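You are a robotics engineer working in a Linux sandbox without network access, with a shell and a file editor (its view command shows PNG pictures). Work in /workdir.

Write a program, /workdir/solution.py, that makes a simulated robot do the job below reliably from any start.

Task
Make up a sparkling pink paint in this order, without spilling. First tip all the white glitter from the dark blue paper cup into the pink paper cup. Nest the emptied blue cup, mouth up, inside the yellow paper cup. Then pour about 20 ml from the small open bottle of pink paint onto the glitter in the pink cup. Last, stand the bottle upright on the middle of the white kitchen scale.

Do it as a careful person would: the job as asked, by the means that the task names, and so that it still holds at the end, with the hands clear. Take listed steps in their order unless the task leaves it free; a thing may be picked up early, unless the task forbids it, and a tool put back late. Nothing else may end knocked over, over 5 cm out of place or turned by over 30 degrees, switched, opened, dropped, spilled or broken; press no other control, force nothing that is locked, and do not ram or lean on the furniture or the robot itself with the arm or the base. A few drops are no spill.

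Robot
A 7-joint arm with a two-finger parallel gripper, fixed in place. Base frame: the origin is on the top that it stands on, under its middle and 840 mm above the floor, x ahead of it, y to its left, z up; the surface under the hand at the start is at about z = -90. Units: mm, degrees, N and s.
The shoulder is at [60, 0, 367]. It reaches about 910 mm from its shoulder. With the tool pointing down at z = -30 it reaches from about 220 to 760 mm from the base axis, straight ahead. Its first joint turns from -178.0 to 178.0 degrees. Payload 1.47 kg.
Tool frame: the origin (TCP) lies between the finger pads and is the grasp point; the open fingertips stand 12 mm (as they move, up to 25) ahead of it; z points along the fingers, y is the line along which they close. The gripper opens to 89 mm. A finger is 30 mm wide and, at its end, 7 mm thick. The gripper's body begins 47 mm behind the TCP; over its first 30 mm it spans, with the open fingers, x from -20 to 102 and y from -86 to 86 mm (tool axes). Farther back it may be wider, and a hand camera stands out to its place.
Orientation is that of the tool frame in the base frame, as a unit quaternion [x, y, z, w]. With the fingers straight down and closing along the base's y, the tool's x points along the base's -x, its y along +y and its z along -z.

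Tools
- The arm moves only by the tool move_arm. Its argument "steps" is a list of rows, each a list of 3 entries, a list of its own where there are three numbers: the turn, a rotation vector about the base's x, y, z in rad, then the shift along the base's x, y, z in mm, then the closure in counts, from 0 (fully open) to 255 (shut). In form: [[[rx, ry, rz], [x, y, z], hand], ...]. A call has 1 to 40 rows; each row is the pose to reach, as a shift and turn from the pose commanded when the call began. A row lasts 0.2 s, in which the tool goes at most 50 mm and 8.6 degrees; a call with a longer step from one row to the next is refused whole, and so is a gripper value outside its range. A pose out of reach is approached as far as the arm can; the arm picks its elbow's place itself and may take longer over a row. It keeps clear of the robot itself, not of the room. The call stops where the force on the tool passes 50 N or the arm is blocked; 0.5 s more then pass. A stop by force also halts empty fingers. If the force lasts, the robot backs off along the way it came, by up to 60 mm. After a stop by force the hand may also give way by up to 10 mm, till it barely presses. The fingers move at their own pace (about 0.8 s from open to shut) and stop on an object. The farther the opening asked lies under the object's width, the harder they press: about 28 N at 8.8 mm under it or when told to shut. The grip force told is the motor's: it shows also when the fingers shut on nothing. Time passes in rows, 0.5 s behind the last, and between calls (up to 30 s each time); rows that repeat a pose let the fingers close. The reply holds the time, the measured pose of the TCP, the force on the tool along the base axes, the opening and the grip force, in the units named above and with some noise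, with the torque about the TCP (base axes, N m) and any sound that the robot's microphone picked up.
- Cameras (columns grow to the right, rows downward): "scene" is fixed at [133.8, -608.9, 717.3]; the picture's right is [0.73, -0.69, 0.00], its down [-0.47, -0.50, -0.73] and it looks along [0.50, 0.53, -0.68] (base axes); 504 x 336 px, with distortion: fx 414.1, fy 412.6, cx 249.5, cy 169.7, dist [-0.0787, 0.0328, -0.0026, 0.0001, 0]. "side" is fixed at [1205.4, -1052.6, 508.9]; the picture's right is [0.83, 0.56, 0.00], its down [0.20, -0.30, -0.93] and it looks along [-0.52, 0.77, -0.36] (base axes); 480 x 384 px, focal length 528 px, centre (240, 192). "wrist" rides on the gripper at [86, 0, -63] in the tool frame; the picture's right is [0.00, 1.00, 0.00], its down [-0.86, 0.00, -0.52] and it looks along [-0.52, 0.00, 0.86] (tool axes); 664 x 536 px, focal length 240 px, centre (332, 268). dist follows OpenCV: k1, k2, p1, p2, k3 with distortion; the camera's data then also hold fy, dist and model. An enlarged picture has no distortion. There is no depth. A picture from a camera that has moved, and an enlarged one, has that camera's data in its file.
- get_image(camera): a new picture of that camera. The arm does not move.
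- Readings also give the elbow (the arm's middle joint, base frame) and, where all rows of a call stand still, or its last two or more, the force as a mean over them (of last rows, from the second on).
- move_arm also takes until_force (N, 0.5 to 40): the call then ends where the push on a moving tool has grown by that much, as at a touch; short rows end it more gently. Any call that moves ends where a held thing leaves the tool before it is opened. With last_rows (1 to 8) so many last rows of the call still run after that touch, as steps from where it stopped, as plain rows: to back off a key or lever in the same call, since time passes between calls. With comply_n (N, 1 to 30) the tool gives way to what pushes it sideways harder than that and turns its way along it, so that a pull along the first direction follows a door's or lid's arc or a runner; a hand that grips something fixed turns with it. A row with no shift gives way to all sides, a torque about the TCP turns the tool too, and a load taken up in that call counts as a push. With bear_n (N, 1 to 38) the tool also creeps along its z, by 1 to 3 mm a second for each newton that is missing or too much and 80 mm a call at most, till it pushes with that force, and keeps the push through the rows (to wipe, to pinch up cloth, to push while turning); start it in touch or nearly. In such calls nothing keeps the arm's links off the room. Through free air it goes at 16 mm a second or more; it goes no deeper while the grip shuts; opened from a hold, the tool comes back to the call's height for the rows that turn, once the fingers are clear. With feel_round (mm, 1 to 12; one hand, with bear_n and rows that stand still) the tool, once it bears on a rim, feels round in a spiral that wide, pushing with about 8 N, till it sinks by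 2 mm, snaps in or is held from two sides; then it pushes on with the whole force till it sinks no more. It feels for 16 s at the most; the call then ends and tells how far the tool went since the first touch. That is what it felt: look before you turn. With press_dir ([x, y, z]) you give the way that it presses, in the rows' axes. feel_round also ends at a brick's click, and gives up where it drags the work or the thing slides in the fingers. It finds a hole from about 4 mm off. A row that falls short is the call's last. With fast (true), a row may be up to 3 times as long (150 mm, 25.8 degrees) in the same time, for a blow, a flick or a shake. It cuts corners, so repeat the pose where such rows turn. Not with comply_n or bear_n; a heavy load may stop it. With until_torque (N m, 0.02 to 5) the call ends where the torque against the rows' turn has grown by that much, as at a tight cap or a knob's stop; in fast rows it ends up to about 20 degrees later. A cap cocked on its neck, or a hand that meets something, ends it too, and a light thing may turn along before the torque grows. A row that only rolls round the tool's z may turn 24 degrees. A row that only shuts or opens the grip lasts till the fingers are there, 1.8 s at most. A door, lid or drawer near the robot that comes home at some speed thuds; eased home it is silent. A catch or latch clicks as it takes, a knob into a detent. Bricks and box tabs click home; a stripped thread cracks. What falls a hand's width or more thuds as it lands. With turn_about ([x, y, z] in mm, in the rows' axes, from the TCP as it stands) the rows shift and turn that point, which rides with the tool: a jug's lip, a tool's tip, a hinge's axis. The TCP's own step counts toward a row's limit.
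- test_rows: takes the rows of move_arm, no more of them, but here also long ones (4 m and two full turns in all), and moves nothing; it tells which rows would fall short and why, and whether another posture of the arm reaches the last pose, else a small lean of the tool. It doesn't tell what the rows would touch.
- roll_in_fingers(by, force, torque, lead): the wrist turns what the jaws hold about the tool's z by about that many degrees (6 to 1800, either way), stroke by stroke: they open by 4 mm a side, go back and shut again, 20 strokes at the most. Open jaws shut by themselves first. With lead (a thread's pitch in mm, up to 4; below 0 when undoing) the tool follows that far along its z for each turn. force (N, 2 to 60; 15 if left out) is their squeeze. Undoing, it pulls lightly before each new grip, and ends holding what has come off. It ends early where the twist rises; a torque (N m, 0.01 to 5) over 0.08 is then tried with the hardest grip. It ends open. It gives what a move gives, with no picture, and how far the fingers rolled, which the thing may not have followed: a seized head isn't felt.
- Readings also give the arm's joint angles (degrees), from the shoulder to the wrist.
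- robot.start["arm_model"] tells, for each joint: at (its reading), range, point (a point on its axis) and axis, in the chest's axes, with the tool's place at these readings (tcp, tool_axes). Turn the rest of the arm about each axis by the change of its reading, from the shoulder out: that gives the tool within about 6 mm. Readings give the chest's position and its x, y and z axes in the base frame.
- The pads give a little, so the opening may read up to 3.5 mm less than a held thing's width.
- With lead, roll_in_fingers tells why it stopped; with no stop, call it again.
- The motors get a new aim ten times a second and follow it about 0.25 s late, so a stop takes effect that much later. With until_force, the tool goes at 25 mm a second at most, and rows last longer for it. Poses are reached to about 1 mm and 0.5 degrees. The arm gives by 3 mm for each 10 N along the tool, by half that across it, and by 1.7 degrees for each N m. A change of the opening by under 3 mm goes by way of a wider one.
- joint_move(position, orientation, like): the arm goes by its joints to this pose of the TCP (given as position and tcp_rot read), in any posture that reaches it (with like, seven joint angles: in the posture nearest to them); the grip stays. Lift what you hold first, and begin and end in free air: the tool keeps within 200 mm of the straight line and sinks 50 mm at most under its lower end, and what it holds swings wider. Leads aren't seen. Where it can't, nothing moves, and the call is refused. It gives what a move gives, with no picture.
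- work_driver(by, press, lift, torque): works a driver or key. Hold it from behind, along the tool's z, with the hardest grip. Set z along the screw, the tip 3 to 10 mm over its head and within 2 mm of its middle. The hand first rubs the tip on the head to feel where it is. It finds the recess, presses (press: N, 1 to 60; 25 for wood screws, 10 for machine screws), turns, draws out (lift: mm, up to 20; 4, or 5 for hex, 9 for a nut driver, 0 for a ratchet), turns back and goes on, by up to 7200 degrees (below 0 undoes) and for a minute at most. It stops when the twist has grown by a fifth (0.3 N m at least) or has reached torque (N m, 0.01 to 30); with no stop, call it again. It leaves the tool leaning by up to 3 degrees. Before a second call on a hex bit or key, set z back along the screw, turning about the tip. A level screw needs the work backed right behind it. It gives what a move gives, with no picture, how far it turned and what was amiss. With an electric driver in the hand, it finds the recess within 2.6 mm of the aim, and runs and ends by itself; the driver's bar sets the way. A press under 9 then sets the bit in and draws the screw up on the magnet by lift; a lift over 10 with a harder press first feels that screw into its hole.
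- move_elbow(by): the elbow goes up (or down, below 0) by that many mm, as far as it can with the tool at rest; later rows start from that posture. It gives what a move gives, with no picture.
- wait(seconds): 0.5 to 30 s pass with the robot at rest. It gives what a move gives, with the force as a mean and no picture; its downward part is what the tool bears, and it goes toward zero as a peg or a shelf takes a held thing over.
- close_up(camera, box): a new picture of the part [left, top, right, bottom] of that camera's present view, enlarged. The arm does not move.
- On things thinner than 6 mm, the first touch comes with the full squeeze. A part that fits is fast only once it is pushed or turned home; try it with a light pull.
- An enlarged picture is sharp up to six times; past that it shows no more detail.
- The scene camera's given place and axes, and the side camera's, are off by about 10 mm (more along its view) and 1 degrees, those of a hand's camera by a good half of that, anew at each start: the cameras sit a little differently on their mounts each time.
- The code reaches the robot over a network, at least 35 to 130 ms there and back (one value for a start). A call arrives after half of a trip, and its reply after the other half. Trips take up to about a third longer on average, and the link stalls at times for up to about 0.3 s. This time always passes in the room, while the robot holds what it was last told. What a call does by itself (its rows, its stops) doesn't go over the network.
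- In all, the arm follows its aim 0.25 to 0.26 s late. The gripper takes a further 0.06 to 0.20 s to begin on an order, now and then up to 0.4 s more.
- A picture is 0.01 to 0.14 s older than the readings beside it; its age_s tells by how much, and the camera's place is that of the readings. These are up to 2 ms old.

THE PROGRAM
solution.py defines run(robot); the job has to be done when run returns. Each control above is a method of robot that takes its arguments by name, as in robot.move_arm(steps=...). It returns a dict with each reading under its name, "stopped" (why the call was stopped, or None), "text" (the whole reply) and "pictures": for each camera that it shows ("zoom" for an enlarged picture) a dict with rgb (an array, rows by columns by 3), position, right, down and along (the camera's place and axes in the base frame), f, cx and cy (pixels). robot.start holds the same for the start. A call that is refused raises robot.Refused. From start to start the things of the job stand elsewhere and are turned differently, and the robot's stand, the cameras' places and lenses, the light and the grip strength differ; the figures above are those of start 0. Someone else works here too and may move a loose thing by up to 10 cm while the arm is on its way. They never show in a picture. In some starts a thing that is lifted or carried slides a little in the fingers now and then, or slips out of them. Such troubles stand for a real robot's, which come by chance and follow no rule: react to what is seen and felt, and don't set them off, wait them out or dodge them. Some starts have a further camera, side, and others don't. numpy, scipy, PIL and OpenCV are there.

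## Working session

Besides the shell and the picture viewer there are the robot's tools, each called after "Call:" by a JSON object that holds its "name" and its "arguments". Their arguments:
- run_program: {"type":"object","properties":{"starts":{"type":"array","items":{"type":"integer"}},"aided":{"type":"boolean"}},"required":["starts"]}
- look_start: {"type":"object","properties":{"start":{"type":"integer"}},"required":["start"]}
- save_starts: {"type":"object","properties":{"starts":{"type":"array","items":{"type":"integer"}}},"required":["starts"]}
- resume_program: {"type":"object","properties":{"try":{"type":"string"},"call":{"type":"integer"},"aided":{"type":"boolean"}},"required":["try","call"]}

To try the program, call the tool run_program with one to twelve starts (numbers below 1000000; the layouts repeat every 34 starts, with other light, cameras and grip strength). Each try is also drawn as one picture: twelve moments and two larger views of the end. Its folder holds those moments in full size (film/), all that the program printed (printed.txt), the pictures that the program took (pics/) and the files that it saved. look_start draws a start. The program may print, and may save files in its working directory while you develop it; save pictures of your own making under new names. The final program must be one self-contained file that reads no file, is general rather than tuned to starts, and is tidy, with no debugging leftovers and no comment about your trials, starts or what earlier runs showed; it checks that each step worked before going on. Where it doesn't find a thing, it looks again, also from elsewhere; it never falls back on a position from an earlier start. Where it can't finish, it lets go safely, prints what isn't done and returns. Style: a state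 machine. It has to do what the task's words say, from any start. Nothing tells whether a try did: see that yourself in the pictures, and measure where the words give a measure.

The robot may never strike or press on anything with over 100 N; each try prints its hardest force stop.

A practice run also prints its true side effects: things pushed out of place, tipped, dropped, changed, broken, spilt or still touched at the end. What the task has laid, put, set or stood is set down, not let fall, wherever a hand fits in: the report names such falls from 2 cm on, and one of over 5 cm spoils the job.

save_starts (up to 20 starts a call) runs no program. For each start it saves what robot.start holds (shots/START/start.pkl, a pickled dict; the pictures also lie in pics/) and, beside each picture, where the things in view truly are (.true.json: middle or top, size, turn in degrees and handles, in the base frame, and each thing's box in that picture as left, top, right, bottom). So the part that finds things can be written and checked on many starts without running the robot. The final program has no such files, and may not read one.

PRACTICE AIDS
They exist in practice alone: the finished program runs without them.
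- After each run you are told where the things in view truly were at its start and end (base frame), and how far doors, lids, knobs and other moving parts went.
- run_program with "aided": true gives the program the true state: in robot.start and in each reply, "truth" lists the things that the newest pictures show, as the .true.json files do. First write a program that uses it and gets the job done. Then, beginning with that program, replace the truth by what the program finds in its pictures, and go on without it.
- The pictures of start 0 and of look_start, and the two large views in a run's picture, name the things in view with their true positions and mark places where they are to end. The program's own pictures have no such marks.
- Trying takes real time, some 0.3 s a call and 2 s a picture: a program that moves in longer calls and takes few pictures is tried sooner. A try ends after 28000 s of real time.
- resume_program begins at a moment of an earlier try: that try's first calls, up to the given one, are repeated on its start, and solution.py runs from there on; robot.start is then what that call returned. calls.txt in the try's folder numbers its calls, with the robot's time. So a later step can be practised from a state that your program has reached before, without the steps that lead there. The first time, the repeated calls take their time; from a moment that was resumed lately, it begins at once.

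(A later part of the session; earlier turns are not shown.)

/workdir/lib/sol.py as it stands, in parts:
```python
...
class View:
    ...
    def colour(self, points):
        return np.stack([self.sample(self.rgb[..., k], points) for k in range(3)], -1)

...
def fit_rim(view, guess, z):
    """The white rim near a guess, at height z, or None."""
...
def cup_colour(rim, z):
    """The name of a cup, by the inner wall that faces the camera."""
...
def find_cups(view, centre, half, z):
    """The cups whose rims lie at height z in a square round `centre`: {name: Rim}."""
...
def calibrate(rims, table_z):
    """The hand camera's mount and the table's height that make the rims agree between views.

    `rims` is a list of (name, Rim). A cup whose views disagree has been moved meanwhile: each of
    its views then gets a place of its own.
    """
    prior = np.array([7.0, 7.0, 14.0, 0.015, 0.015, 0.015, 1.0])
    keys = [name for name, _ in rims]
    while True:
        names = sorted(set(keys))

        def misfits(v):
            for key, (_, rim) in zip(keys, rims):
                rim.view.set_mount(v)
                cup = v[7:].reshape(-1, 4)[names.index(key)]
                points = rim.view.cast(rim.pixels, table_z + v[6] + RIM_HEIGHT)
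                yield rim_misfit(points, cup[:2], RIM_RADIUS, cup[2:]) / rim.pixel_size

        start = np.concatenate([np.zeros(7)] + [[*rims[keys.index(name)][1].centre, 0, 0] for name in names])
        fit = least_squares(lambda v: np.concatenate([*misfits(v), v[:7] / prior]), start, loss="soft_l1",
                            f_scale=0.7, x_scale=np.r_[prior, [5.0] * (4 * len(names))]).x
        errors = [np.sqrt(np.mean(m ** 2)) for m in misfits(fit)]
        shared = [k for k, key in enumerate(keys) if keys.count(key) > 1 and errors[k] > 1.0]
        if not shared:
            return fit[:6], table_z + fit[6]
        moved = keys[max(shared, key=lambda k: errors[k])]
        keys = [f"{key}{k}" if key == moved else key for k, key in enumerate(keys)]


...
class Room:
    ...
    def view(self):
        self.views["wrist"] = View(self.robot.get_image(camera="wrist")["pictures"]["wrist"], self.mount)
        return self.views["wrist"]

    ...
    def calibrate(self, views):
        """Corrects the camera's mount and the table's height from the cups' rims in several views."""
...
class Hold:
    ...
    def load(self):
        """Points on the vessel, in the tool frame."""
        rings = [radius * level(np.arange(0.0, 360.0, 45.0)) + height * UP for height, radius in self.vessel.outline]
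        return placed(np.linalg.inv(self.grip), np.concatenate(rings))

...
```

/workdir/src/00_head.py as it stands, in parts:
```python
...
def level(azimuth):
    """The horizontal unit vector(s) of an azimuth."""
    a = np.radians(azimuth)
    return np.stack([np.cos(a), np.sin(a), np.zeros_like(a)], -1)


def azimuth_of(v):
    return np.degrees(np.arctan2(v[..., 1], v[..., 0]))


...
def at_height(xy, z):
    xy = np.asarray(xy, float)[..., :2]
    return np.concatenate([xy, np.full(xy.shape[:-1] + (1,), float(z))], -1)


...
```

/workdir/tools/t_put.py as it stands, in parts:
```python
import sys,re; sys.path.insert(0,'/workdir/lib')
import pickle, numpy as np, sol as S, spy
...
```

View /workdir/view/a.png

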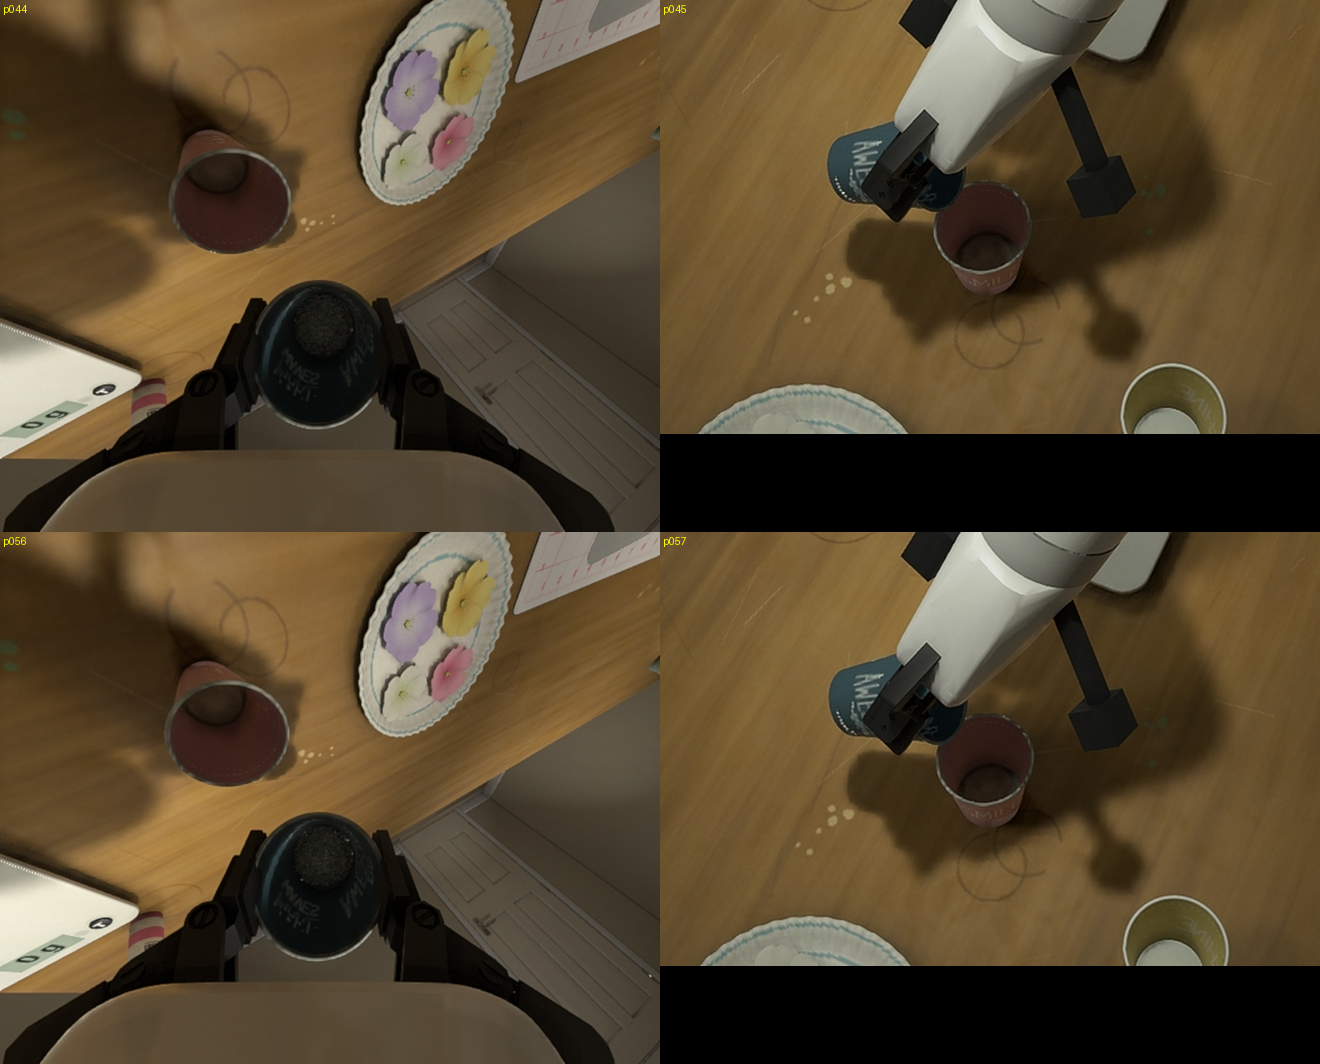

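```bash
cd /workdir; cat > tools/t_cal3.py <<'E'
import sys,glob; sys.path.insert(0,'/workdir/lib')
import numpy as np, sol as S, spy, inspect
np.set_printoptions(precision=1,suppress=True,linewidth=220)
src=inspect.getsource(S.calibrate).replace("        shared = [","        print('   ',fit[:3],np.degrees(fit[3:6]),' '.join(f'{k}:{e:.2f}' for k,e in zip(keys,errors)))\n        shared = [")
exec(src,S.__dict__)
for run in sys.argv[1:]:
    P=[p for p in spy.load(run) if p['ctx'].startswith('survey')]; views=[spy.view(run,p) for p in P]
    mid=np.mean(list(P[-1]['things'].values()),0)
    rims=[i for v in views for i in S.find_cups(v,mid,S.SEARCH_RANGE,-90+S.RIM_HEIGHT).items()]
    print(run,[(views.index(r.view),n,round(r.share,2),round(r.radius,1)) for n,r in rims]); S.calibrate(rims,-90.)
E
python3 tools/t_cal3.py 031_start47 031_start56 031_start52; python3 - <<'E'
import sys; sys.path.insert(0,'/workdir/lib')
import numpy as np, sol as S, spy
for run,n in(('031_start56',44),('031_start56',45),('029_start23',101)):
    p=[p for p in spy.load(run) if p['n']==n][0]; v=spy.view(run,p); f=p['things']['pink']; z=f[2]+S.RIM_HEIGHT
    rim=S.fit_rim(v,f,z); print(run,n,rim and (rim.centre-f[:2],rim.share,rim.radius,S.cup_colour(rim,z)))
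    if rim:
        o=S.level(S.azimuth_of(S.at_height(rim.centre,z)-v.place)+np.arange(-70,71,10.)); print(np.nanmedian(v.colour(np.concatenate([S.at_height(rim.centre,z-d)+(29.5-.11*d)*o for d in(12,18,24,30)])),0))
E
```

```text
031_start47 [(0, 'yellow', 1.0, np.float64(31.4)), (0, 'blue', 1.0, np.float64(31.2)), (0, 'pink', 0.83, np.float64(31.3)), (1, 'blue', 1.0, np.float64(31.3)), (1, 'yellow', 0.85, np.float64(31.3)), (1, 'pink', 0.76, np.float64(31.4)), (2, 'blue', 1.0, np.float64(31.4)), (2, 'pink', 0.85, np.float64(31.5)), (2, 'yellow', 0.93, np.float64(31.6)), (3, 'yellow', 1.0, np.float64(31.4)), (3, 'pink', 0.79, np.float64(31.5)), (4, 'yellow', 0.82, np.float64(32.0)), (4, 'blue', 1.0, np.float64(31.9)), (4, 'pink', 0.57, np.float64(32.2)), (5, 'pink', 1.0, np.float64(31.7)), (5, 'blue', 0.56, np.float64(31.8)), (6, 'pink', 0.82, np.float64(32.0)), (6, 'yellow', 1.0, np.float64(32.0)), (6, 'blue', 1.0, np.float64(31.9))]
    [3.5 2.5 3.7] [ 0.1  0.1 -0.5] yellow:0.14 blue:0.14 pink:0.10 blue:0.42 yellow:0.38 pink:0.34 blue:1.41 pink:1.08 yellow:1.28 yellow:0.19 pink:0.19 yellow:0.23 blue:0.19 pink:0.59 pink:0.18 blue:0.06 pink:0.24 yellow:0.38 blue:0.14
    [3.4 2.5 3.8] [ 0.1  0.2 -0.5] yellow:0.13 blue1:0.13 pink:0.09 blue3:0.08 yellow:0.37 pink:0.31 blue6:0.08 pink:1.13 yellow:1.32 yellow:0.16 pink:0.15 yellow:0.19 blue12:0.14 pink:0.56 pink:0.13 blue15:0.05 pink:0.13 yellow:0.29 blue18:0.11
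    [3.4 2.5 3.8] [ 0.1  0.2 -0.5] yellow0:0.05 blue1:0.12 pink:0.12 blue3:0.08 yellow4:0.07 pink:0.34 blue6:0.08 pink:1.10 yellow8:0.07 yellow9:0.12 pink:0.16 yellow11:0.07 blue12:0.14 pink:0.56 pink:0.13 blue15:0.05 pink:0.14 yellow17:0.14 blue18:0.11
    [0.  3.2 4.7] [ 0.2  0.1 -0.2] yellow0:0.06 blue1:0.12 pink2:0.07 blue3:0.06 yellow4:0.05 pink5:0.05 blue6:0.06 pink7:0.05 yellow8:0.09 yellow9:0.10 pink10:0.05 yellow11:0.07 blue12:0.09 pink13:0.25 pink14:0.12 blue15:0.07 pink16:0.07 yellow17:0.07 blue18:0.10
031_start56 [(0, 'blue', 0.94, np.float64(30.4)), (0, 'pink', 0.85, np.float64(30.5)), (1, 'blue', 0.99, np.float64(30.4)), (1, 'yellow', 0.89, np.float64(30.5)), (1, 'pink', 0.81, np.float64(30.4)), (2, 'pink', 1.0, np.float64(30.2)), (2, 'blue', 0.99, np.float64(30.1)), (2, 'yellow', 0.99, np.float64(30.3)), (3, 'blue', 1.0, np.float64(30.1)), (3, 'yellow', 0.96, np.float64(30.3)), (3, 'pink', 0.83, np.float64(30.3)), (4, 'pink', 1.0, np.float64(29.6)), (4, 'yellow', 0.85, np.float64(29.6)), (5, 'blue', 0.57, np.float64(29.4)), (5, 'pink', 1.0, np.float64(29.5)), (6, 'pink', 1.0, np.float64(29.6)), (6, 'yellow', 0.6, np.float64(30.0))]
    [ 5.2  1.2 -8.5] [ 0.  0. -0.] blue:0.54 pink:0.35 blue:0.10 yellow:0.14 pink:0.14 pink:0.18 blue:0.21 yellow:0.20 blue:0.17 yellow:0.17 pink:0.25 pink:0.38 yellow:0.38 blue:0.26 pink:0.25 pink:48.65 yellow:0.35
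    [ 5.5  1.6 -9.3] [ 0.1  0.1 -0. ] blue:0.24 pink1:0.12 blue:0.10 yellow:0.14 pink4:0.04 pink5:0.09 blue:0.18 yellow:0.19 blue:0.15 yellow:0.11 pink10:0.04 pink11:0.14 yellow:0.23 blue:0.14 pink14:0.09 pink15:0.08 yellow:0.44
031_start52 [(0, 'yellow', 0.97, np.float64(31.4)), (0, 'blue', 0.75, np.float64(31.4)), (0, 'pink', 0.68, np.float64(30.8)), (1, 'yellow', 0.99, np.float64(31.4)), (1, 'pink', 0.79, np.float64(31.6)), (1, 'blue', 1.0, np.float64(31.8)), (2, 'yellow', 1.0, np.float64(31.8)), (2, 'pink', 0.83, np.float64(31.9)), (2, 'blue', 1.0, np.float64(32.0)), (3, 'yellow', 0.86, np.float64(31.9)), (3, 'pink', 0.79, np.float64(31.8)), (4, 'yellow', 0.99, np.float64(33.0)), (4, 'pink', 1.0, np.float64(33.2)), (5, 'yellow', 1.0, np.float64(32.3)), (5, 'pink', 0.99, np.float64(32.4)), (5, 'blue', 0.69, np.float64(32.6)), (6, 'blue', 0.67, np.float64(33.3)), (6, 'yellow', 0.64, np.float64(32.2)), (6, 'pink', 0.82, np.float64(33.0))]
    [-12.7   3.6   8.7] [-0.  -0.2  0.1] yellow:0.30 blue:0.31 pink:0.27 yellow:0.23 pink:0.15 blue:0.12 yellow:0.09 pink:0.12 blue:0.10 yellow:0.28 pink:0.14 yellow:0.25 pink:0.24 yellow:0.32 pink:0.24 blue:0.29 blue:0.20 yellow:0.54 pink:0.20
031_start56 44 (array([-0.4, -0.4]), 0.7361111111111112, np.float64(31.728572427522142), None)
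[54.6 30.  23.2]
031_start56 45 None
029_start23 101 None
```

```bash
cd /workdir; ls; wc -l src/* lib/sol.py; cat src/00_head*
```

```text
lib
old
pics
runs
shots
solution.py
src
start0
tools
view
   185 src/00_head.py
   459 src/10_vision.py
    95 src/15_room.py
   194 src/20_arm.py
   159 src/30_routes.py
   415 src/40_job.py
  1507 lib/sol.py
  3014 total
"""Sparkling pink paint: tip the glitter, nest the cups, pour the paint, stand the bottle on the scale.

The hand camera finds the things and is calibrated on the cups' rims. Each motion is chosen by
simulating the arm along many candidate paths. A state machine runs the steps and checks each one.
Units are mm, degrees, N and s; angles of joints and rotation vectors are in radians.
"""
import itertools
from collections import Counter
from contextlib import suppress
from dataclasses import astuple, dataclass
from enum import Enum, auto

import cv2
import numpy as np
from scipy import ndimage
from scipy.optimize import least_squares
from scipy.spatial.transform import Rotation

UP = np.array([0.0, 0.0, 1.0])
TABLE_Z = -90.0            # first guess; the camera refines it
SHOULDER = np.array([60.0, 0.0, 367.0])
WORK_RANGE = 950.0         # things farther from the shoulder's axis are not part of the job
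SEARCH_RANGE = 550.0       # how far round the camera a picture is searched
MOVE_RANGE = 140.0         # how far from its last place a thing is looked for

CUP_HEIGHT = 71.0
CUP_RADIUS = 32.3
RIM_HEIGHT = 70.5          # centre line of the white rolled rim
RIM_RADIUS = 31.1
FLOOR_HEIGHT = 4.7         # a cup's inner floor
FLOOR_RADIUS = 22.7
WALL_SLOPE = 0.11          # growth of the inner radius with height
NESTED_RISE = 23.5         # how far a nested cup stands above the outer one

BOTTLE_HEIGHT = 88.0
BOTTLE_RADIUS = 17.0
NECK_RADIUS = 10.5
BOTTLE_PROFILE = ([0.0, 65.0, 75.0, 88.0], [17.0, 17.0, 10.5, 10.5])   # heights, radii
BOTTLE_LABEL = ((5.0, 17.0), (28.0, 53.0))                             # heights of its white bands

SCALE_SIZE = (170.0, 220.0)
SCALE_HEIGHT = 18.0
SCALE_BUTTON = (55.0, -86.0, 0.0)
PAN_OFFSET = 18.0          # from the scale's middle to its pan's, away from the button's end

WALL_GAP = 28.0            # free room beyond the table's edge on the wall's side
STAND_GAP = 45.0           # free room between the table and the robot's stand
STAND_TOP = 35.0           # the stand with what lies on it
ROBOT_BASE = ((200.0, 100.0), (70.0, 450.0))   # radius and height of the base plate and the column

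PAINT_RANGE = (15.0, 24.5)     # readings in ml that pass for about 20; grains above the paint make them low
PAINT_ZERO = 7.3           # the height that the paint's edge is counted from, the glitter allowed for
PAINT_PER_MM = 1.75
PAINT_TILT = 97.0          # the bottle is tilted no farther, and by PAINT_TILT_STEP a row
PAINT_TILT_STEP = 7.0
SWINGS = ((5.0, 14), (13.0, 13), (np.inf, 12))   # ml in the cup up to which a swing of so many rows makes up 20
MAX_POURS = 4
GLITTER_TRACE = 0.015      # a cup's floor with a smaller grainy share than this is bare

MAX_ROWS = 40
MAX_VISITS = 10            # of any one state
OPEN = 0
HOLD_FORCE = 0.45          # with less grip force than this the fingers hold nothing
TOUCH_FORCE = 2.5
CAMERA = np.array([86.0, 0.0, -63.0])          # in the tool frame
FINGER_CORNERS = ([15.0, 0.0, 22.5], [-15.0, 0.0, 22.5])
SIGHT_LINES = (([-0.25, 0.0, 0.97], 0.0), ([-0.3, 0.5, 0.95], 0.7), ([-0.3, -0.5, 0.95], 0.7))   # with dislikes
APPROACH = 70.0            # the hand comes at a vessel from this far back
LIFT = 120.0               # a vessel is lifted this high
HOVER = 85.0               # and comes this high over the place where it is put
READY_TILT = 55.0          # the last look before a pour is at this tilt
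PITCHES = (30.0, 36.0, 42.0, 48.0, 55.0)
NEAR = 230.0               # only a look from within this distance is exact enough to work by
VIEWPOINTS = ((200, 0), (200, 10), (300, 0), (220, 40), (220, -40),                   # distance, turn
              (380, 20), (200, 20), (380, -20), (200, -20))
MAX_TURN = 75.0            # the hand works at most this far off the line from the shoulder
RETRY_TURN = 50.0          # each time that a step fails, its work is come at from so much farther round
SCALE_TURN = 70.0          # the scale lies too near the robot to be come at head-on
OVERVIEWS = ((0, 0, 70, 480, 300), (-12, 20, 55, 470, 200), (5, -30, 70, 470, 200),   # swing, turn, pitch, reach, z
             (0, 0, 85, 560, 380), (-25, 0, 60, 450, 300), (8, 15, 60, 450, 300), (0, 0, 45, 560, 150))
CALIBRATION_VIEWS = (("yellow", -20.0, 45.0), ("pink", 25.0, 80.0), ("pink", -25.0, 45.0))   # cup, turn, pitch
SLIDE_LIMIT = (11.0, 10.0)     # what has shifted or tipped farther in the fingers is gripped anew before a pour

CUPS = ("blue", "pink", "yellow")
NAMES = {"blue": "the blue cup", "pink": "the pink cup", "yellow": "the yellow cup",
         "bottle": "the bottle", "scale": "the scale"}


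# ----------------------------------------------------------------------------- geometry

def unit(v):
    v = np.asarray(v, float)
    return v / np.linalg.norm(v, axis=-1, keepdims=True)


def rotation(vector):
    return Rotation.from_rotvec(vector).as_matrix()


def rotation_vector(matrix):
    return Rotation.from_matrix(matrix).as_rotvec()


def level(azimuth):
    """The horizontal unit vector(s) of an azimuth."""
    a = np.radians(azimuth)
    return np.stack([np.cos(a), np.sin(a), np.zeros_like(a)], -1)


def azimuth_of(v):
    return np.degrees(np.arctan2(v[..., 1], v[..., 0]))


def bearing(xy):
    """The azimuth of a place as seen from the shoulder."""
    return float(azimuth_of(np.asarray(xy)[:2] - SHOULDER[:2]))


def at_height(xy, z):
    xy = np.asarray(xy, float)[..., :2]
    return np.concatenate([xy, np.full(xy.shape[:-1] + (1,), float(z))], -1)


def angle_between(a, b):
    return float(np.degrees(np.arccos(np.clip(unit(a) @ unit(b), -1, 1))))


def tool_axes(heading, pitch):
    """The tool's axes with the fingers pointing `pitch` under the horizontal, the camera on top."""
    ahead, p = level(heading), np.radians(pitch)
    z = ahead * np.cos(p) - UP * np.sin(p)
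    x = ahead * np.sin(p) + UP * np.cos(p)
    return np.column_stack([x, np.cross(z, x), z])


def pose(position, axes=np.eye(3)):
    """The 4x4 matrices of positions and axes."""
    position, axes = np.asarray(position, float), np.asarray(axes, float)
    matrix = np.zeros(np.broadcast_shapes(position.shape[:-1], axes.shape[:-2]) + (4, 4))
    matrix[..., :3, :3], matrix[..., :3, 3], matrix[..., 3, 3] = axes, position, 1.0
    return matrix


def placed(frame, points):
    """Points given in a frame (or in each of many), in the axes that the frame is given in."""
    return np.asarray(points, float) @ np.swapaxes(frame[..., :3, :3], -1, -2) + frame[..., None, :3, 3]


def shifted(frame, by):
    return pose(frame[..., :3, 3] + by, frame[..., :3, :3])


def difference(a, b):
    """The distance and the angle between two poses."""
    step = np.linalg.inv(a) @ b
    return np.array([np.linalg.norm(step[:3, 3]), np.degrees(np.linalg.norm(rotation_vector(step[:3, :3])))])


def yawed(degrees):
    return rotation(np.radians(degrees)[..., None] * UP)


def standing(foot, heading):
    """The pose of an upright vessel: its origin is the middle of its foot, and z is its axis."""
    return pose(foot, yawed(np.float64(heading)))


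def between(start, end, step, turn):
    """Poses after `start` up to `end`, at most `step` and `turn` apart, on an arc round the shoulder."""
    a, b = start[..., :3, 3] - SHOULDER, end[..., :3, 3] - SHOULDER
    swing = (azimuth_of(b) - azimuth_of(a) + 180.0) % 360.0 - 180.0
    b = np.einsum("...ij,...j->...i", yawed(-swing), b)
    twist = rotation_vector(end[..., :3, :3] @ np.swapaxes(start[..., :3, :3], -1, -2))
    outer = np.maximum(np.linalg.norm(a[..., :2], axis=-1), np.linalg.norm(b[..., :2], axis=-1))
    length = np.hypot(np.linalg.norm(b - a, axis=-1), np.radians(swing) * outer)
    count = int(np.ceil(max(length.max() / step, np.degrees(np.linalg.norm(twist, axis=-1)).max() / turn, 1)))
    return [pose(SHOULDER + np.einsum("...ij,...j->...i", yawed(swing * t), a + (b - a) * t),
                 rotation(twist * t) @ start[..., :3, :3]) for t in np.arange(1, count + 1) / count]


def along_route(start, route, step, turn):
    """The poses from `start` through a list of waypoints."""
    return [point for a, b in zip([start, *route], route) for point in between(a, b, step, turn)]
```

```bash
cd /workdir; cat src/10_vision*
```

```text
# ----------------------------------------------------------------------------- pictures

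class View:
    """A picture with its camera. `mount` corrects the told place and turn, in the camera's axes."""

    def __init__(self, picture, mount=np.zeros(6)):
        self.rgb = np.asarray(picture["rgb"], np.float32)
        self.told_place = np.array(picture["position"], float)
        u, _, vt = np.linalg.svd(np.column_stack([picture[k] for k in ("right", "down", "along")]))
        self.told_axes = u @ vt
        self.focal = np.array([picture["f"], picture.get("fy", picture["f"])], float)
        self.centre = np.array([picture["cx"], picture["cy"]], float) - 0.5
        self.dist = picture.get("dist")
        self.set_mount(mount)
        red, green, blue = np.moveaxis(self.rgb, -1, 0)
        total = red + green + blue + 20.0
        self.whiteness = np.log(self.rgb.min(-1) + 25.0)
        self.redness = np.log(red + 10.0)
        self.warmth = (red - blue) / total
        self.chroma = red + blue - 2 * green
        self.pinkness = self.chroma / total

    def set_mount(self, mount):
        self.place = self.told_place + self.told_axes @ mount[:3]
        self.axes = self.told_axes @ rotation(mount[3:6])

    def project(self, points):
        """Pixels of points; far outside the picture for those that the camera cannot see."""
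        local = (np.asarray(points, float) - self.place) @ self.axes
        xy = local[..., :2] / np.maximum(local[..., 2:], 1e-3)
        if self.dist is not None:
            k1, k2, p1, p2, k3 = self.dist[:5]
            x, y = np.moveaxis(np.clip(xy, -1.3, 1.3), -1, 0)
            r2 = x * x + y * y
            gain = 1 + r2 * (k1 + r2 * (k2 + r2 * k3))
            xy = np.stack([x * gain + 2 * p1 * x * y + p2 * (r2 + 2 * x * x),
                           y * gain + 2 * p2 * x * y + p1 * (r2 + 2 * y * y)], -1)
        return np.clip(xy * self.focal + self.centre, -1e4, 1e4)

    def cast(self, pixels, z):
        """Where the rays through undistorted pixels meet the height z."""
        xy = (pixels - self.centre) / self.focal
        rays = np.concatenate([xy, np.ones_like(xy[..., :1])], -1) @ self.axes.T
        return self.place + rays * ((z - self.place[2]) / rays[..., 2:])

    def sample(self, channel, points):
        """A channel's values at points; NaN outside the picture."""
        pixels = self.project(points)
        return ndimage.map_coordinates(channel, [pixels[..., 1], pixels[..., 0]], order=1, cval=np.nan)

    def colour(self, points):
        return np.stack([self.sample(self.rgb[..., k], points) for k in range(3)], -1)

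    def pixel_size(self, point):
        """The mm that a pixel covers at a point."""
        return max(float((point - self.place) @ self.axes[:, 2]), 1.0) / self.focal[0]


def grid(centre, half, step, z):
    """A square of points at height z, indexed [x, y]."""
    offsets = np.arange(-round(half / step), round(half / step) + 1) * step
    return at_height(np.stack(np.meshgrid(offsets, offsets, indexing="ij"), -1) + np.asarray(centre)[:2], z)


def in_work_range(points):
    return np.linalg.norm(points[..., :2] - SHOULDER[:2], axis=-1) < WORK_RANGE


def peaks(score, threshold, spacing, limit=12):
    """Indices of the highest local maxima."""
    found = np.argwhere((score == ndimage.maximum_filter(score, spacing)) & (score > threshold))
    return sorted(map(tuple, found), key=lambda index: -score[index])[:limit]


def best_along(response, offsets):
    """For each row of responses: the offset of its maximum, interpolated, and its strength."""
    response = np.nan_to_num(response, nan=-9.0)
    k = response[:, 1:-1].argmax(1) + 1
    before, top, after = (response[np.arange(len(k)), k + d] for d in (-1, 0, 1))
    shift = np.clip((after - before) / np.maximum(2 * (2 * top - before - after), 1e-9), -1, 1)
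    strength = np.where((top >= before) & (top >= after) & (np.minimum(before, after) > -9), top, 0.0)
    return offsets[k] + shift * (offsets[1] - offsets[0]), strength


def trace_line(view, points, normals, reach, width):
    """Offsets along the normals to a thin white line near each point, and its contrast there."""
    step = width / 8
    offsets = np.arange(-round(reach / step) - 8, round(reach / step) + 9) * step
    values = view.sample(view.whiteness, points[:, None] + offsets[:, None] * normals[:, None])
    values = ndimage.gaussian_filter1d(values, 2.0, axis=1, truncate=2.0)
    before, middle, after = values[:, :-16], values[:, 8:-8], values[:, 16:]
    offset, _ = best_along(middle - (before + after) / 2, offsets[8:-8])
    k = np.abs(offsets[8:-8] - offset[:, None]).argmin(1)
    return offset, np.nan_to_num((middle - np.maximum(before, after))[np.arange(len(k)), k])


def trace_edge(view, channel, points, normals, reach, width):
    """Offsets along the normals to where a channel falls most steeply, and by how much it falls."""
    step = width / 4
    offsets = np.arange(-round(reach / step) - 4, round(reach / step) + 5) * step
    values = view.sample(channel, points[:, None] + offsets[:, None] * normals[:, None])
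    values = ndimage.gaussian_filter1d(values, 2.0, axis=1, truncate=2.0)
    offset, strength = best_along(values[:, 2:-6] - values[:, 6:-2], offsets[4:-4])
    return offset, 2 * strength


# ----------------------------------------------------------------------------- finding the cups

@dataclass
class Rim:
    """A cup's rim in one view."""
    view: View
    centre: np.ndarray
    radius: float
    pixels: np.ndarray
    pixel_size: float
    share: float


def rim_misfit(points, centre, radius, oval):
    """How far points lie outside a slightly oval rim."""
    offset = points[:, :2] - centre
    angle = 2 * np.arctan2(offset[:, 1], offset[:, 0])
    return np.linalg.norm(offset, axis=1) - radius - oval[0] * np.cos(angle) - oval[1] * np.sin(angle)


def fit_rim(view, guess, z):
    """The white rim near a guess, at height z, or None."""
    outward = level(np.arange(0.0, 360.0, 5.0))
    fit = np.array([guess[0], guess[1], RIM_RADIUS, 0.0, 0.0])
    size = view.pixel_size(at_height(guess, z))
    for reach in (5.0, 3.0):
        points = at_height(fit, z) + fit[2] * outward
        offset, contrast = trace_line(view, points, outward, reach, max(2.4, 2.0 * size))
        points = (points + offset[:, None] * outward)[contrast > 0.05]
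        if len(points) < 25:
            return None
        fit = least_squares(lambda v: np.r_[rim_misfit(points, v[:2], v[2], v[3:]), 0.1 * v[3:]], fit,
                            loss="soft_l1", f_scale=0.3).x
    points = points[np.abs(rim_misfit(points, fit[:2], fit[2], fit[3:])) < max(0.6, 0.4 * size)]
    if len(points) < 36 or abs(fit[2] - RIM_RADIUS) > 1.2 + 1.5 * size:
        return None
    return Rim(view, fit[:2], fit[2], view.project(points), size, len(points) / len(outward))


def cup_colour(rim, z):
    """The name of a cup, by the inner wall that faces the camera."""
    away = azimuth_of(at_height(rim.centre, z) - rim.view.place)
    outward = level(away + np.arange(-70.0, 71.0, 10.0))
    wall = np.concatenate([at_height(rim.centre, z - depth) + (RIM_RADIUS - 1.6 - WALL_SLOPE * depth) * outward
                           for depth in (12.0, 18.0, 24.0, 30.0)])
    colours = rim.view.colour(wall)
    colours = colours[np.isfinite(colours).all(1)]
    if len(colours) < 10:
        return None
    red, green, blue = np.median(colours, 0) + 1.0
    if red < 0.92 * green and blue > 0.75 * green:
        return "blue"
    if red > 1.2 * green and blue > 0.82 * green:
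        return "pink"
    if 0.98 * green < red < 1.42 * green and blue < 0.66 * green:
        return "yellow"
    return None


def find_cups(view, centre, half, z):
    """The cups whose rims lie at height z in a square round `centre`: {name: Rim}."""
    step, pad = 1.5, 26
    points = grid(centre, half + pad * step, step, z)
    image = ndimage.gaussian_filter(view.sample(view.whiteness, points), 0.6, truncate=2.0).astype(np.float32)
    count = len(image) - 2 * pad
    score = np.zeros((count, count), np.float32)
    for direction in level(np.arange(0.0, 360.0, 10.0))[:, :2]:
        corners = [np.round(direction * (RIM_RADIUS + d) / step).astype(int) + pad for d in (-4.5, 0.0, 4.5)]
        inside, line, outside = (image[i:i + count, j:j + count] for i, j in corners)
        score += np.clip(np.nan_to_num(line - np.maximum(inside, outside)), -0.05, 0.15) / (36 * 0.15)
    points = points[pad:-pad, pad:-pad]
    cups = {}
    for index in peaks(score * in_work_range(points), 0.25, 21):
        rim = fit_rim(view, points[index], z)
        name = rim and cup_colour(rim, z)
        if name and (name not in cups or rim.share > cups[name].share):
            cups[name] = rim
    return cups


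def calibrate(rims, table_z):
    """The hand camera's mount and the table's height that make the rims agree between views.

    `rims` is a list of (name, Rim). A cup whose views disagree has been moved meanwhile: each of
    its views then gets a place of its own.
    """
    prior = np.array([7.0, 7.0, 14.0, 0.015, 0.015, 0.015, 1.0])
    keys = [name for name, _ in rims]
    while True:
        names = sorted(set(keys))

        def misfits(v):
            for key, (_, rim) in zip(keys, rims):
                rim.view.set_mount(v)
                cup = v[7:].reshape(-1, 4)[names.index(key)]
                points = rim.view.cast(rim.pixels, table_z + v[6] + RIM_HEIGHT)
                yield rim_misfit(points, cup[:2], RIM_RADIUS, cup[2:]) / rim.pixel_size

        start = np.concatenate([np.zeros(7)] + [[*rims[keys.index(name)][1].centre, 0, 0] for name in names])
        fit = least_squares(lambda v: np.concatenate([*misfits(v), v[:7] / prior]), start, loss="soft_l1",
                            f_scale=0.7, x_scale=np.r_[prior, [5.0] * (4 * len(names))]).x
        errors = [np.sqrt(np.mean(m ** 2)) for m in misfits(fit)]
        shared = [k for k, key in enumerate(keys) if keys.count(key) > 1 and errors[k] > 1.0]
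        if not shared:
            return fit[:6], table_z + fit[6]
        moved = keys[max(shared, key=lambda k: errors[k])]
        keys = [f"{key}{k}" if key == moved else key for k, key in enumerate(keys)]


# ----------------------------------------------------------------------------- finding the rest

def draw_bottle(view, foot, points):
    """The standing bottle's pink parts as the camera sees them, drawn on a level grid."""
    image = np.zeros(points.shape[:2], np.float32)
    step = points[1, 0, 0] - points[0, 0, 0]
    discs = [(height, np.interp(height, *BOTTLE_PROFILE), 1 - 0.85 * any(a < height <= b for a, b in BOTTLE_LABEL))
             for height in np.arange(0.0, BOTTLE_HEIGHT + 1, 2.0)]
    for height, radius, pink in discs + [(BOTTLE_HEIGHT, NECK_RADIUS - 1.5, 0.7)]:
        gain = (view.place[2] - points[0, 0, 2]) / (view.place[2] - foot[2] - height)
        centre = view.place[:2] + (foot[:2] - view.place[:2]) * gain
        cover = np.clip((radius * gain - np.linalg.norm(points[..., :2] - centre, axis=-1)) / step + 0.5, 0, 1)
        image += cover * (pink - image)
    return image


def fit_bottle(view, guess, foot_z):
    """The place of a standing bottle near a guess, and how well it matches."""
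    place, match = np.array(guess[:2], float), 0.0
    for step, slack in ((1.5, 10), (0.7, 5)):
        points = grid(place, 42.0 + slack * step, step, foot_z + 70.0)
        image = np.clip(np.nan_to_num(view.sample(view.pinkness, points)), 0.02, 0.32).astype(np.float32)
        model = draw_bottle(view, at_height(place, foot_z), points[slack:-slack, slack:-slack])
        score = cv2.matchTemplate(image, model, cv2.TM_CCOEFF_NORMED)
        i, j = np.unravel_index(score.argmax(), score.shape)
        place += best_along(np.stack([score[:, j], score[i]]), np.arange(-slack, slack + 1) * step)[0]
        match = float(score.max())
    return place, match


def find_bottle(view, centre, half, foot_z):
    """The place of the upright bottle in a square round `centre`, or None."""
    points = grid(centre, half, 2.0, foot_z + 70.0)
    pink = ndimage.gaussian_filter(np.nan_to_num(view.sample(view.pinkness, points)), 4.0)
    fits = [fit_bottle(view, points[index], foot_z) for index in peaks(pink * in_work_range(points), 0.12, 15, 5)]
    place, match = max(fits, key=lambda fit: fit[1], default=(None, 0.0))
    return place if match > 0.83 else None


def scale_outline(place, z):
    """Points on the straight parts of the scale's edge, and their outward normals."""
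    points, normals = [], []
    for side in range(4):
        normal, along = level(place[2] + 90.0 * side), level(place[2] + 90.0 * (side + 1))
        depth, width = SCALE_SIZE[side % 2] / 2, SCALE_SIZE[1 - side % 2] / 2 - 20
        points.append(at_height(place, z) + depth * normal + np.linspace(-width, width, 16)[:, None] * along)
        normals.append(np.tile(normal, (16, 1)))
    return np.concatenate(points), np.concatenate(normals)


def fit_scale(view, place, z):
    """The scale's (x, y, turn) near a guess, or None. Its dark button tells which end is which."""
    place = np.array(place, float)
    for reach in (14.0, 5.0):
        points, normals = scale_outline(place, z)
        width = max(2.5, 2.0 * view.pixel_size(at_height(place, z)))
        offset, fall = trace_edge(view, view.whiteness, points, normals, reach, width)
        seen, found = fall > 0.2, points + offset[:, None] * normals

        def misfit(v):
            model, outward = scale_outline(v, z)
            return np.sum((found - model) * outward, 1)

        if seen.sum() < 28:
            return None
        place = least_squares(lambda v: misfit(v)[seen], place, loss="cauchy", f_scale=2.0).x
    sides = (seen & (np.abs(misfit(place)) < 4.0)).reshape(4, 16).sum(1)
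    if np.sort(sides)[1] < 5 or sides.sum() < 32:
        return None
    circle, buttons = level(np.arange(0.0, 360.0, 15.0)), []
    for turn in (0.0, 180.0):
        button = placed(standing(at_height(place, z), place[2] + turn), [SCALE_BUTTON])
        around, inside = (view.sample(view.whiteness, button + radius * circle) for radius in (14.0, 5.0))
        buttons.append(np.nan_to_num(np.percentile(around, 5) - np.percentile(inside, 30)))
    return place + [0.0, 0.0, 180.0 * np.argmax(buttons)] if max(buttons) > 0.15 else None


def find_scale(view, centre, half, z):
    """The scale's (x, y, turn) in a square round `centre`, or None."""
    step = 5.0
    points = grid(centre, half + 140.0, step, z)
    white = (view.sample(view.warmth, points) < 0.1) & (view.sample(view.whiteness, points) > np.log(85.0))
    image = np.where(np.isnan(view.sample(view.warmth, points)), 0.35, white).astype(np.float32)
    offsets = grid([0.0, 0.0], 160.0, step, 0.0)
    turns, scores = np.arange(0.0, 180.0, 7.5), []
    for turn in turns:
        beyond = np.maximum(np.abs(offsets @ level(turn)) - SCALE_SIZE[0] / 2,
                            np.abs(offsets @ level(turn + 90.0)) - SCALE_SIZE[1] / 2)
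        inside, around = beyond < 0, (beyond >= 0) & (beyond < 20)
        scores.append(cv2.filter2D(image, -1, (inside / inside.sum() - around / around.sum()).astype(np.float32)))
    score = np.max(scores, 0) * in_work_range(points)
    for index in peaks(score, 0.45, 15, 4):
        place = fit_scale(view, [*points[index][:2], turns[np.argmax(scores, 0)[index]]], z)
        if place is not None:
            return place
    return None


@dataclass
class Table:
    """The table's axes and edges: the robot stands before `near`, and a wall runs along `left`."""
    heading: float
    near: float
    left: float
    right: float


def find_table(view, things, z):
    """The edges of the wooden table on which the things stand, or None."""
    centre = np.mean(things, 0)
    points = grid(centre, 750.0, 4.0, z)
    warmth = view.sample(view.warmth, points)
    wood = np.nanmedian(np.sort(np.nan_to_num(warmth[125:250, 125:250]), axis=None)[-4000:])
    mask = ndimage.gaussian_filter(np.clip((warmth / wood - 0.55) / 0.3, 0, 1), 1.0, truncate=2.0)
    slope = np.nan_to_num(np.stack(np.gradient(mask), -1))
    strong = np.linalg.norm(slope, axis=-1) > 0.04
    places, outward = points[strong][:, :2], -slope[strong]
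    bins = np.arange(100.0, 800.0, 4.0)

    def edge(heading, sign):
        """The strongest straight edge toward `heading`: beyond the things (1) or before them (-1)."""
        normal = level(heading)[:2]
        facing = sign * outward @ normal
        votes = np.histogram(places @ normal, bins, weights=facing * (np.abs(unit(outward) @ normal) > 0.9))[0]
        votes = ndimage.gaussian_filter1d(votes, 1.0) * (sign * bins[1:] > np.max(sign * things[:, :2] @ normal))
        return votes.max(), bins[votes.argmax()] + 2.0

    edges = {heading: (edge(heading, -1), edge(heading + 90.0, 1), edge(heading - 90.0, 1))
             for heading in bearing(centre) + np.arange(-60.0, 75.0, 1.0)}
    heading = max(edges, key=lambda h: sum(votes for votes, _ in edges[h]))
    near, left, right = edges[heading]
    if min(near[0], left[0], right[0]) < 4.0:
        return None
    return Table(heading, near[1], left[1], -right[1])


# ----------------------------------------------------------------------------- looking into vessels

@dataclass(frozen=True)
class Ring:
    """A circle on a vessel across which a channel of the picture falls outward.

    It shows only where the camera stands within `sight` outside the circle's tangent.
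    """
    height: float
    radius: float
    channel: str
    fall: float
    sight: tuple = (-np.inf, np.inf)

    def points(self, frame, outward, margin=0.0):
        return placed(frame, (self.radius + margin) * outward + self.height * UP)

    def shows(self, eye, outward):
        outside = np.sum(eye * outward, -1) - self.radius
        return (self.sight[0] < outside) & (outside < self.sight[1])


def slid(frame, vessel, slide):
    """A vessel's frame after a slide: a shift (x, y, z) of its mouth, then a tip about x and y there."""
    slide, mouth = np.asarray(slide, float), vessel.height * UP
    tip = rotation(np.radians(slide[..., 3:5]) @ np.eye(2, 3))
    return frame @ pose(slide[..., :3] + mouth, tip) @ pose(-mouth)


def flattened(vessel, slide):
    """The stretch of a held vessel's rings; a slide's last entry is added to the usual flattening."""
    return np.array([1.0, 1.0 - vessel.flattening - slide[5], 1.0])


def rarity(vessel, slide):
    return 0.02 * np.abs(slide / vessel.play).sum(-1)


def search_slide(view, frame, vessel, slides, rings):
    """The one of many slides that lays some of the vessel's rings best on the picture's edges."""
    slides = np.array(list(slides), float)
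    frames, outward = slid(frame, vessel, slides), level(np.arange(0.0, 360.0, 10.0)) * flattened(vessel, slides[0])
    eyes, score = placed(np.linalg.inv(frames), [view.place]), -rarity(vessel, slides)
    for ring in rings:
        inside, outside = (view.sample(getattr(view, ring.channel), ring.points(frames, outward, d)) for d in (-1, 1))
        score += np.mean(np.tanh(np.nan_to_num(inside - outside) / (2 * ring.fall)) * ring.shows(eyes, outward), 1)
    return slides[score.argmax()]


def refine_slide(view, frame, vessel, slide):
    """Fits a slide to the edges near a guess; also gives the share of each ring that was found."""
    outward, rings = level(np.arange(0.0, 360.0, 7.5)), vessel.mouth_rings + vessel.body_rings
    for reach in (6.5, 4.0, 2.7):
        guess, edges = slid(frame, vessel, slide), []
        normals = outward @ guess[:3, :3].T
        for ring in rings:
            points = ring.points(guess, outward * flattened(vessel, slide))
            size = view.pixel_size(points.mean(0))
            offset, strength = trace_edge(view, np.sign(ring.fall) * getattr(view, ring.channel), points, normals,
                                          reach * size, 2.0 * size)
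            found = (strength > abs(ring.fall)) & ring.shows(placed(np.linalg.inv(guess), [view.place]), outward)
            edges.append((points + offset[:, None] * normals)[found])

        def misfits(v):
            inward = np.linalg.inv(slid(frame, vessel, v))
            eye = placed(inward, [view.place])[0]
            for ring, points in zip(rings, edges):
                rays = placed(inward, points) - eye
                hits = (eye + rays * (ring.height - eye[2]) / rays[:, 2:]) / flattened(vessel, v)
                yield (np.linalg.norm(hits[:, :2], axis=1) - ring.radius) * view.focal[0] / (eye[2] - ring.height)

        slide = least_squares(lambda v: np.concatenate([*misfits(v), v / vessel.play]), slide,
                              loss="cauchy", f_scale=0.7, x_scale=vessel.play).x
    return slide, np.array([np.exp(-(misfit / 1.2) ** 2).sum() / len(outward) for misfit in misfits(slide)])


def find_slide(view, frame, vessel):
    """How far a held vessel has slid from its supposed frame, or None if it is not seen in the hand."""
    mouths = [search_slide(view, frame, vessel, itertools.product(range(-30, 17), range(-4, 5), [z], [0], [0], [0]),
                           vessel.mouth_rings) for z in range(-33, 10, 3)]
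    rolls = np.arange(-12, 13, 1.5) if vessel.flattening else [0]
    whole = search_slide(view, frame, vessel, [(*mouth[:3], roll, pitch, 0) for mouth in mouths for roll in rolls
                                               for pitch in range(-30, 31)], vessel.mouth_rings + vessel.body_rings)
    fits = [refine_slide(view, frame, vessel, guess) for guess in (whole, np.zeros(6))]
    slide, shares = max(fits, key=lambda fit: fit[1].sum() - rarity(vessel, fit[0]))
    mouth, body = np.split(shares, [len(vessel.mouth_rings)])
    return slide[:5] if min(mouth.mean(), body.sum()) > 0.15 and mouth.mean() + body.sum() > 0.66 else None


def grainy_share(view, frame):
    """The share of a cup's floor that shows grains: dark spots that are small both ways, unlike shadows."""
    points = grid([0.0, 0.0], 17.0, 0.3, FLOOR_HEIGHT)
    image = ndimage.gaussian_filter(np.nan_to_num(view.sample(view.whiteness, placed(frame, points))), 1.0)
    grains = np.minimum(*(ndimage.grey_closing(image, size) for size in ((1, 11), (11, 1)))) - image > 0.08
    return float(grains[np.linalg.norm(points[..., :2], axis=-1) < 17.0].mean())


def paint_volume(view, foot):
    """The ml in a standing cup, by where its bright contents meet the far wall; None if that is not seen."""
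    outward = level(azimuth_of(foot - view.place) + np.arange(-80.0, 81.0, 4.0))
    heights = np.arange(0.0, 50.0, 0.25)
    radii = FLOOR_RADIUS - 0.7 + WALL_SLOPE * (heights - FLOOR_HEIGHT)
    wall = view.sample(view.redness, foot + radii[:, None, None] * outward + heights[:, None, None] * UP)
    falls = np.median(np.nan_to_num(wall[:-8] - wall[8:]), 1)
    if falls.max() < 0.1:
        return None
    return max(PAINT_PER_MM * (heights[falls.argmax() + 4] - PAINT_ZERO), 0.0)
```

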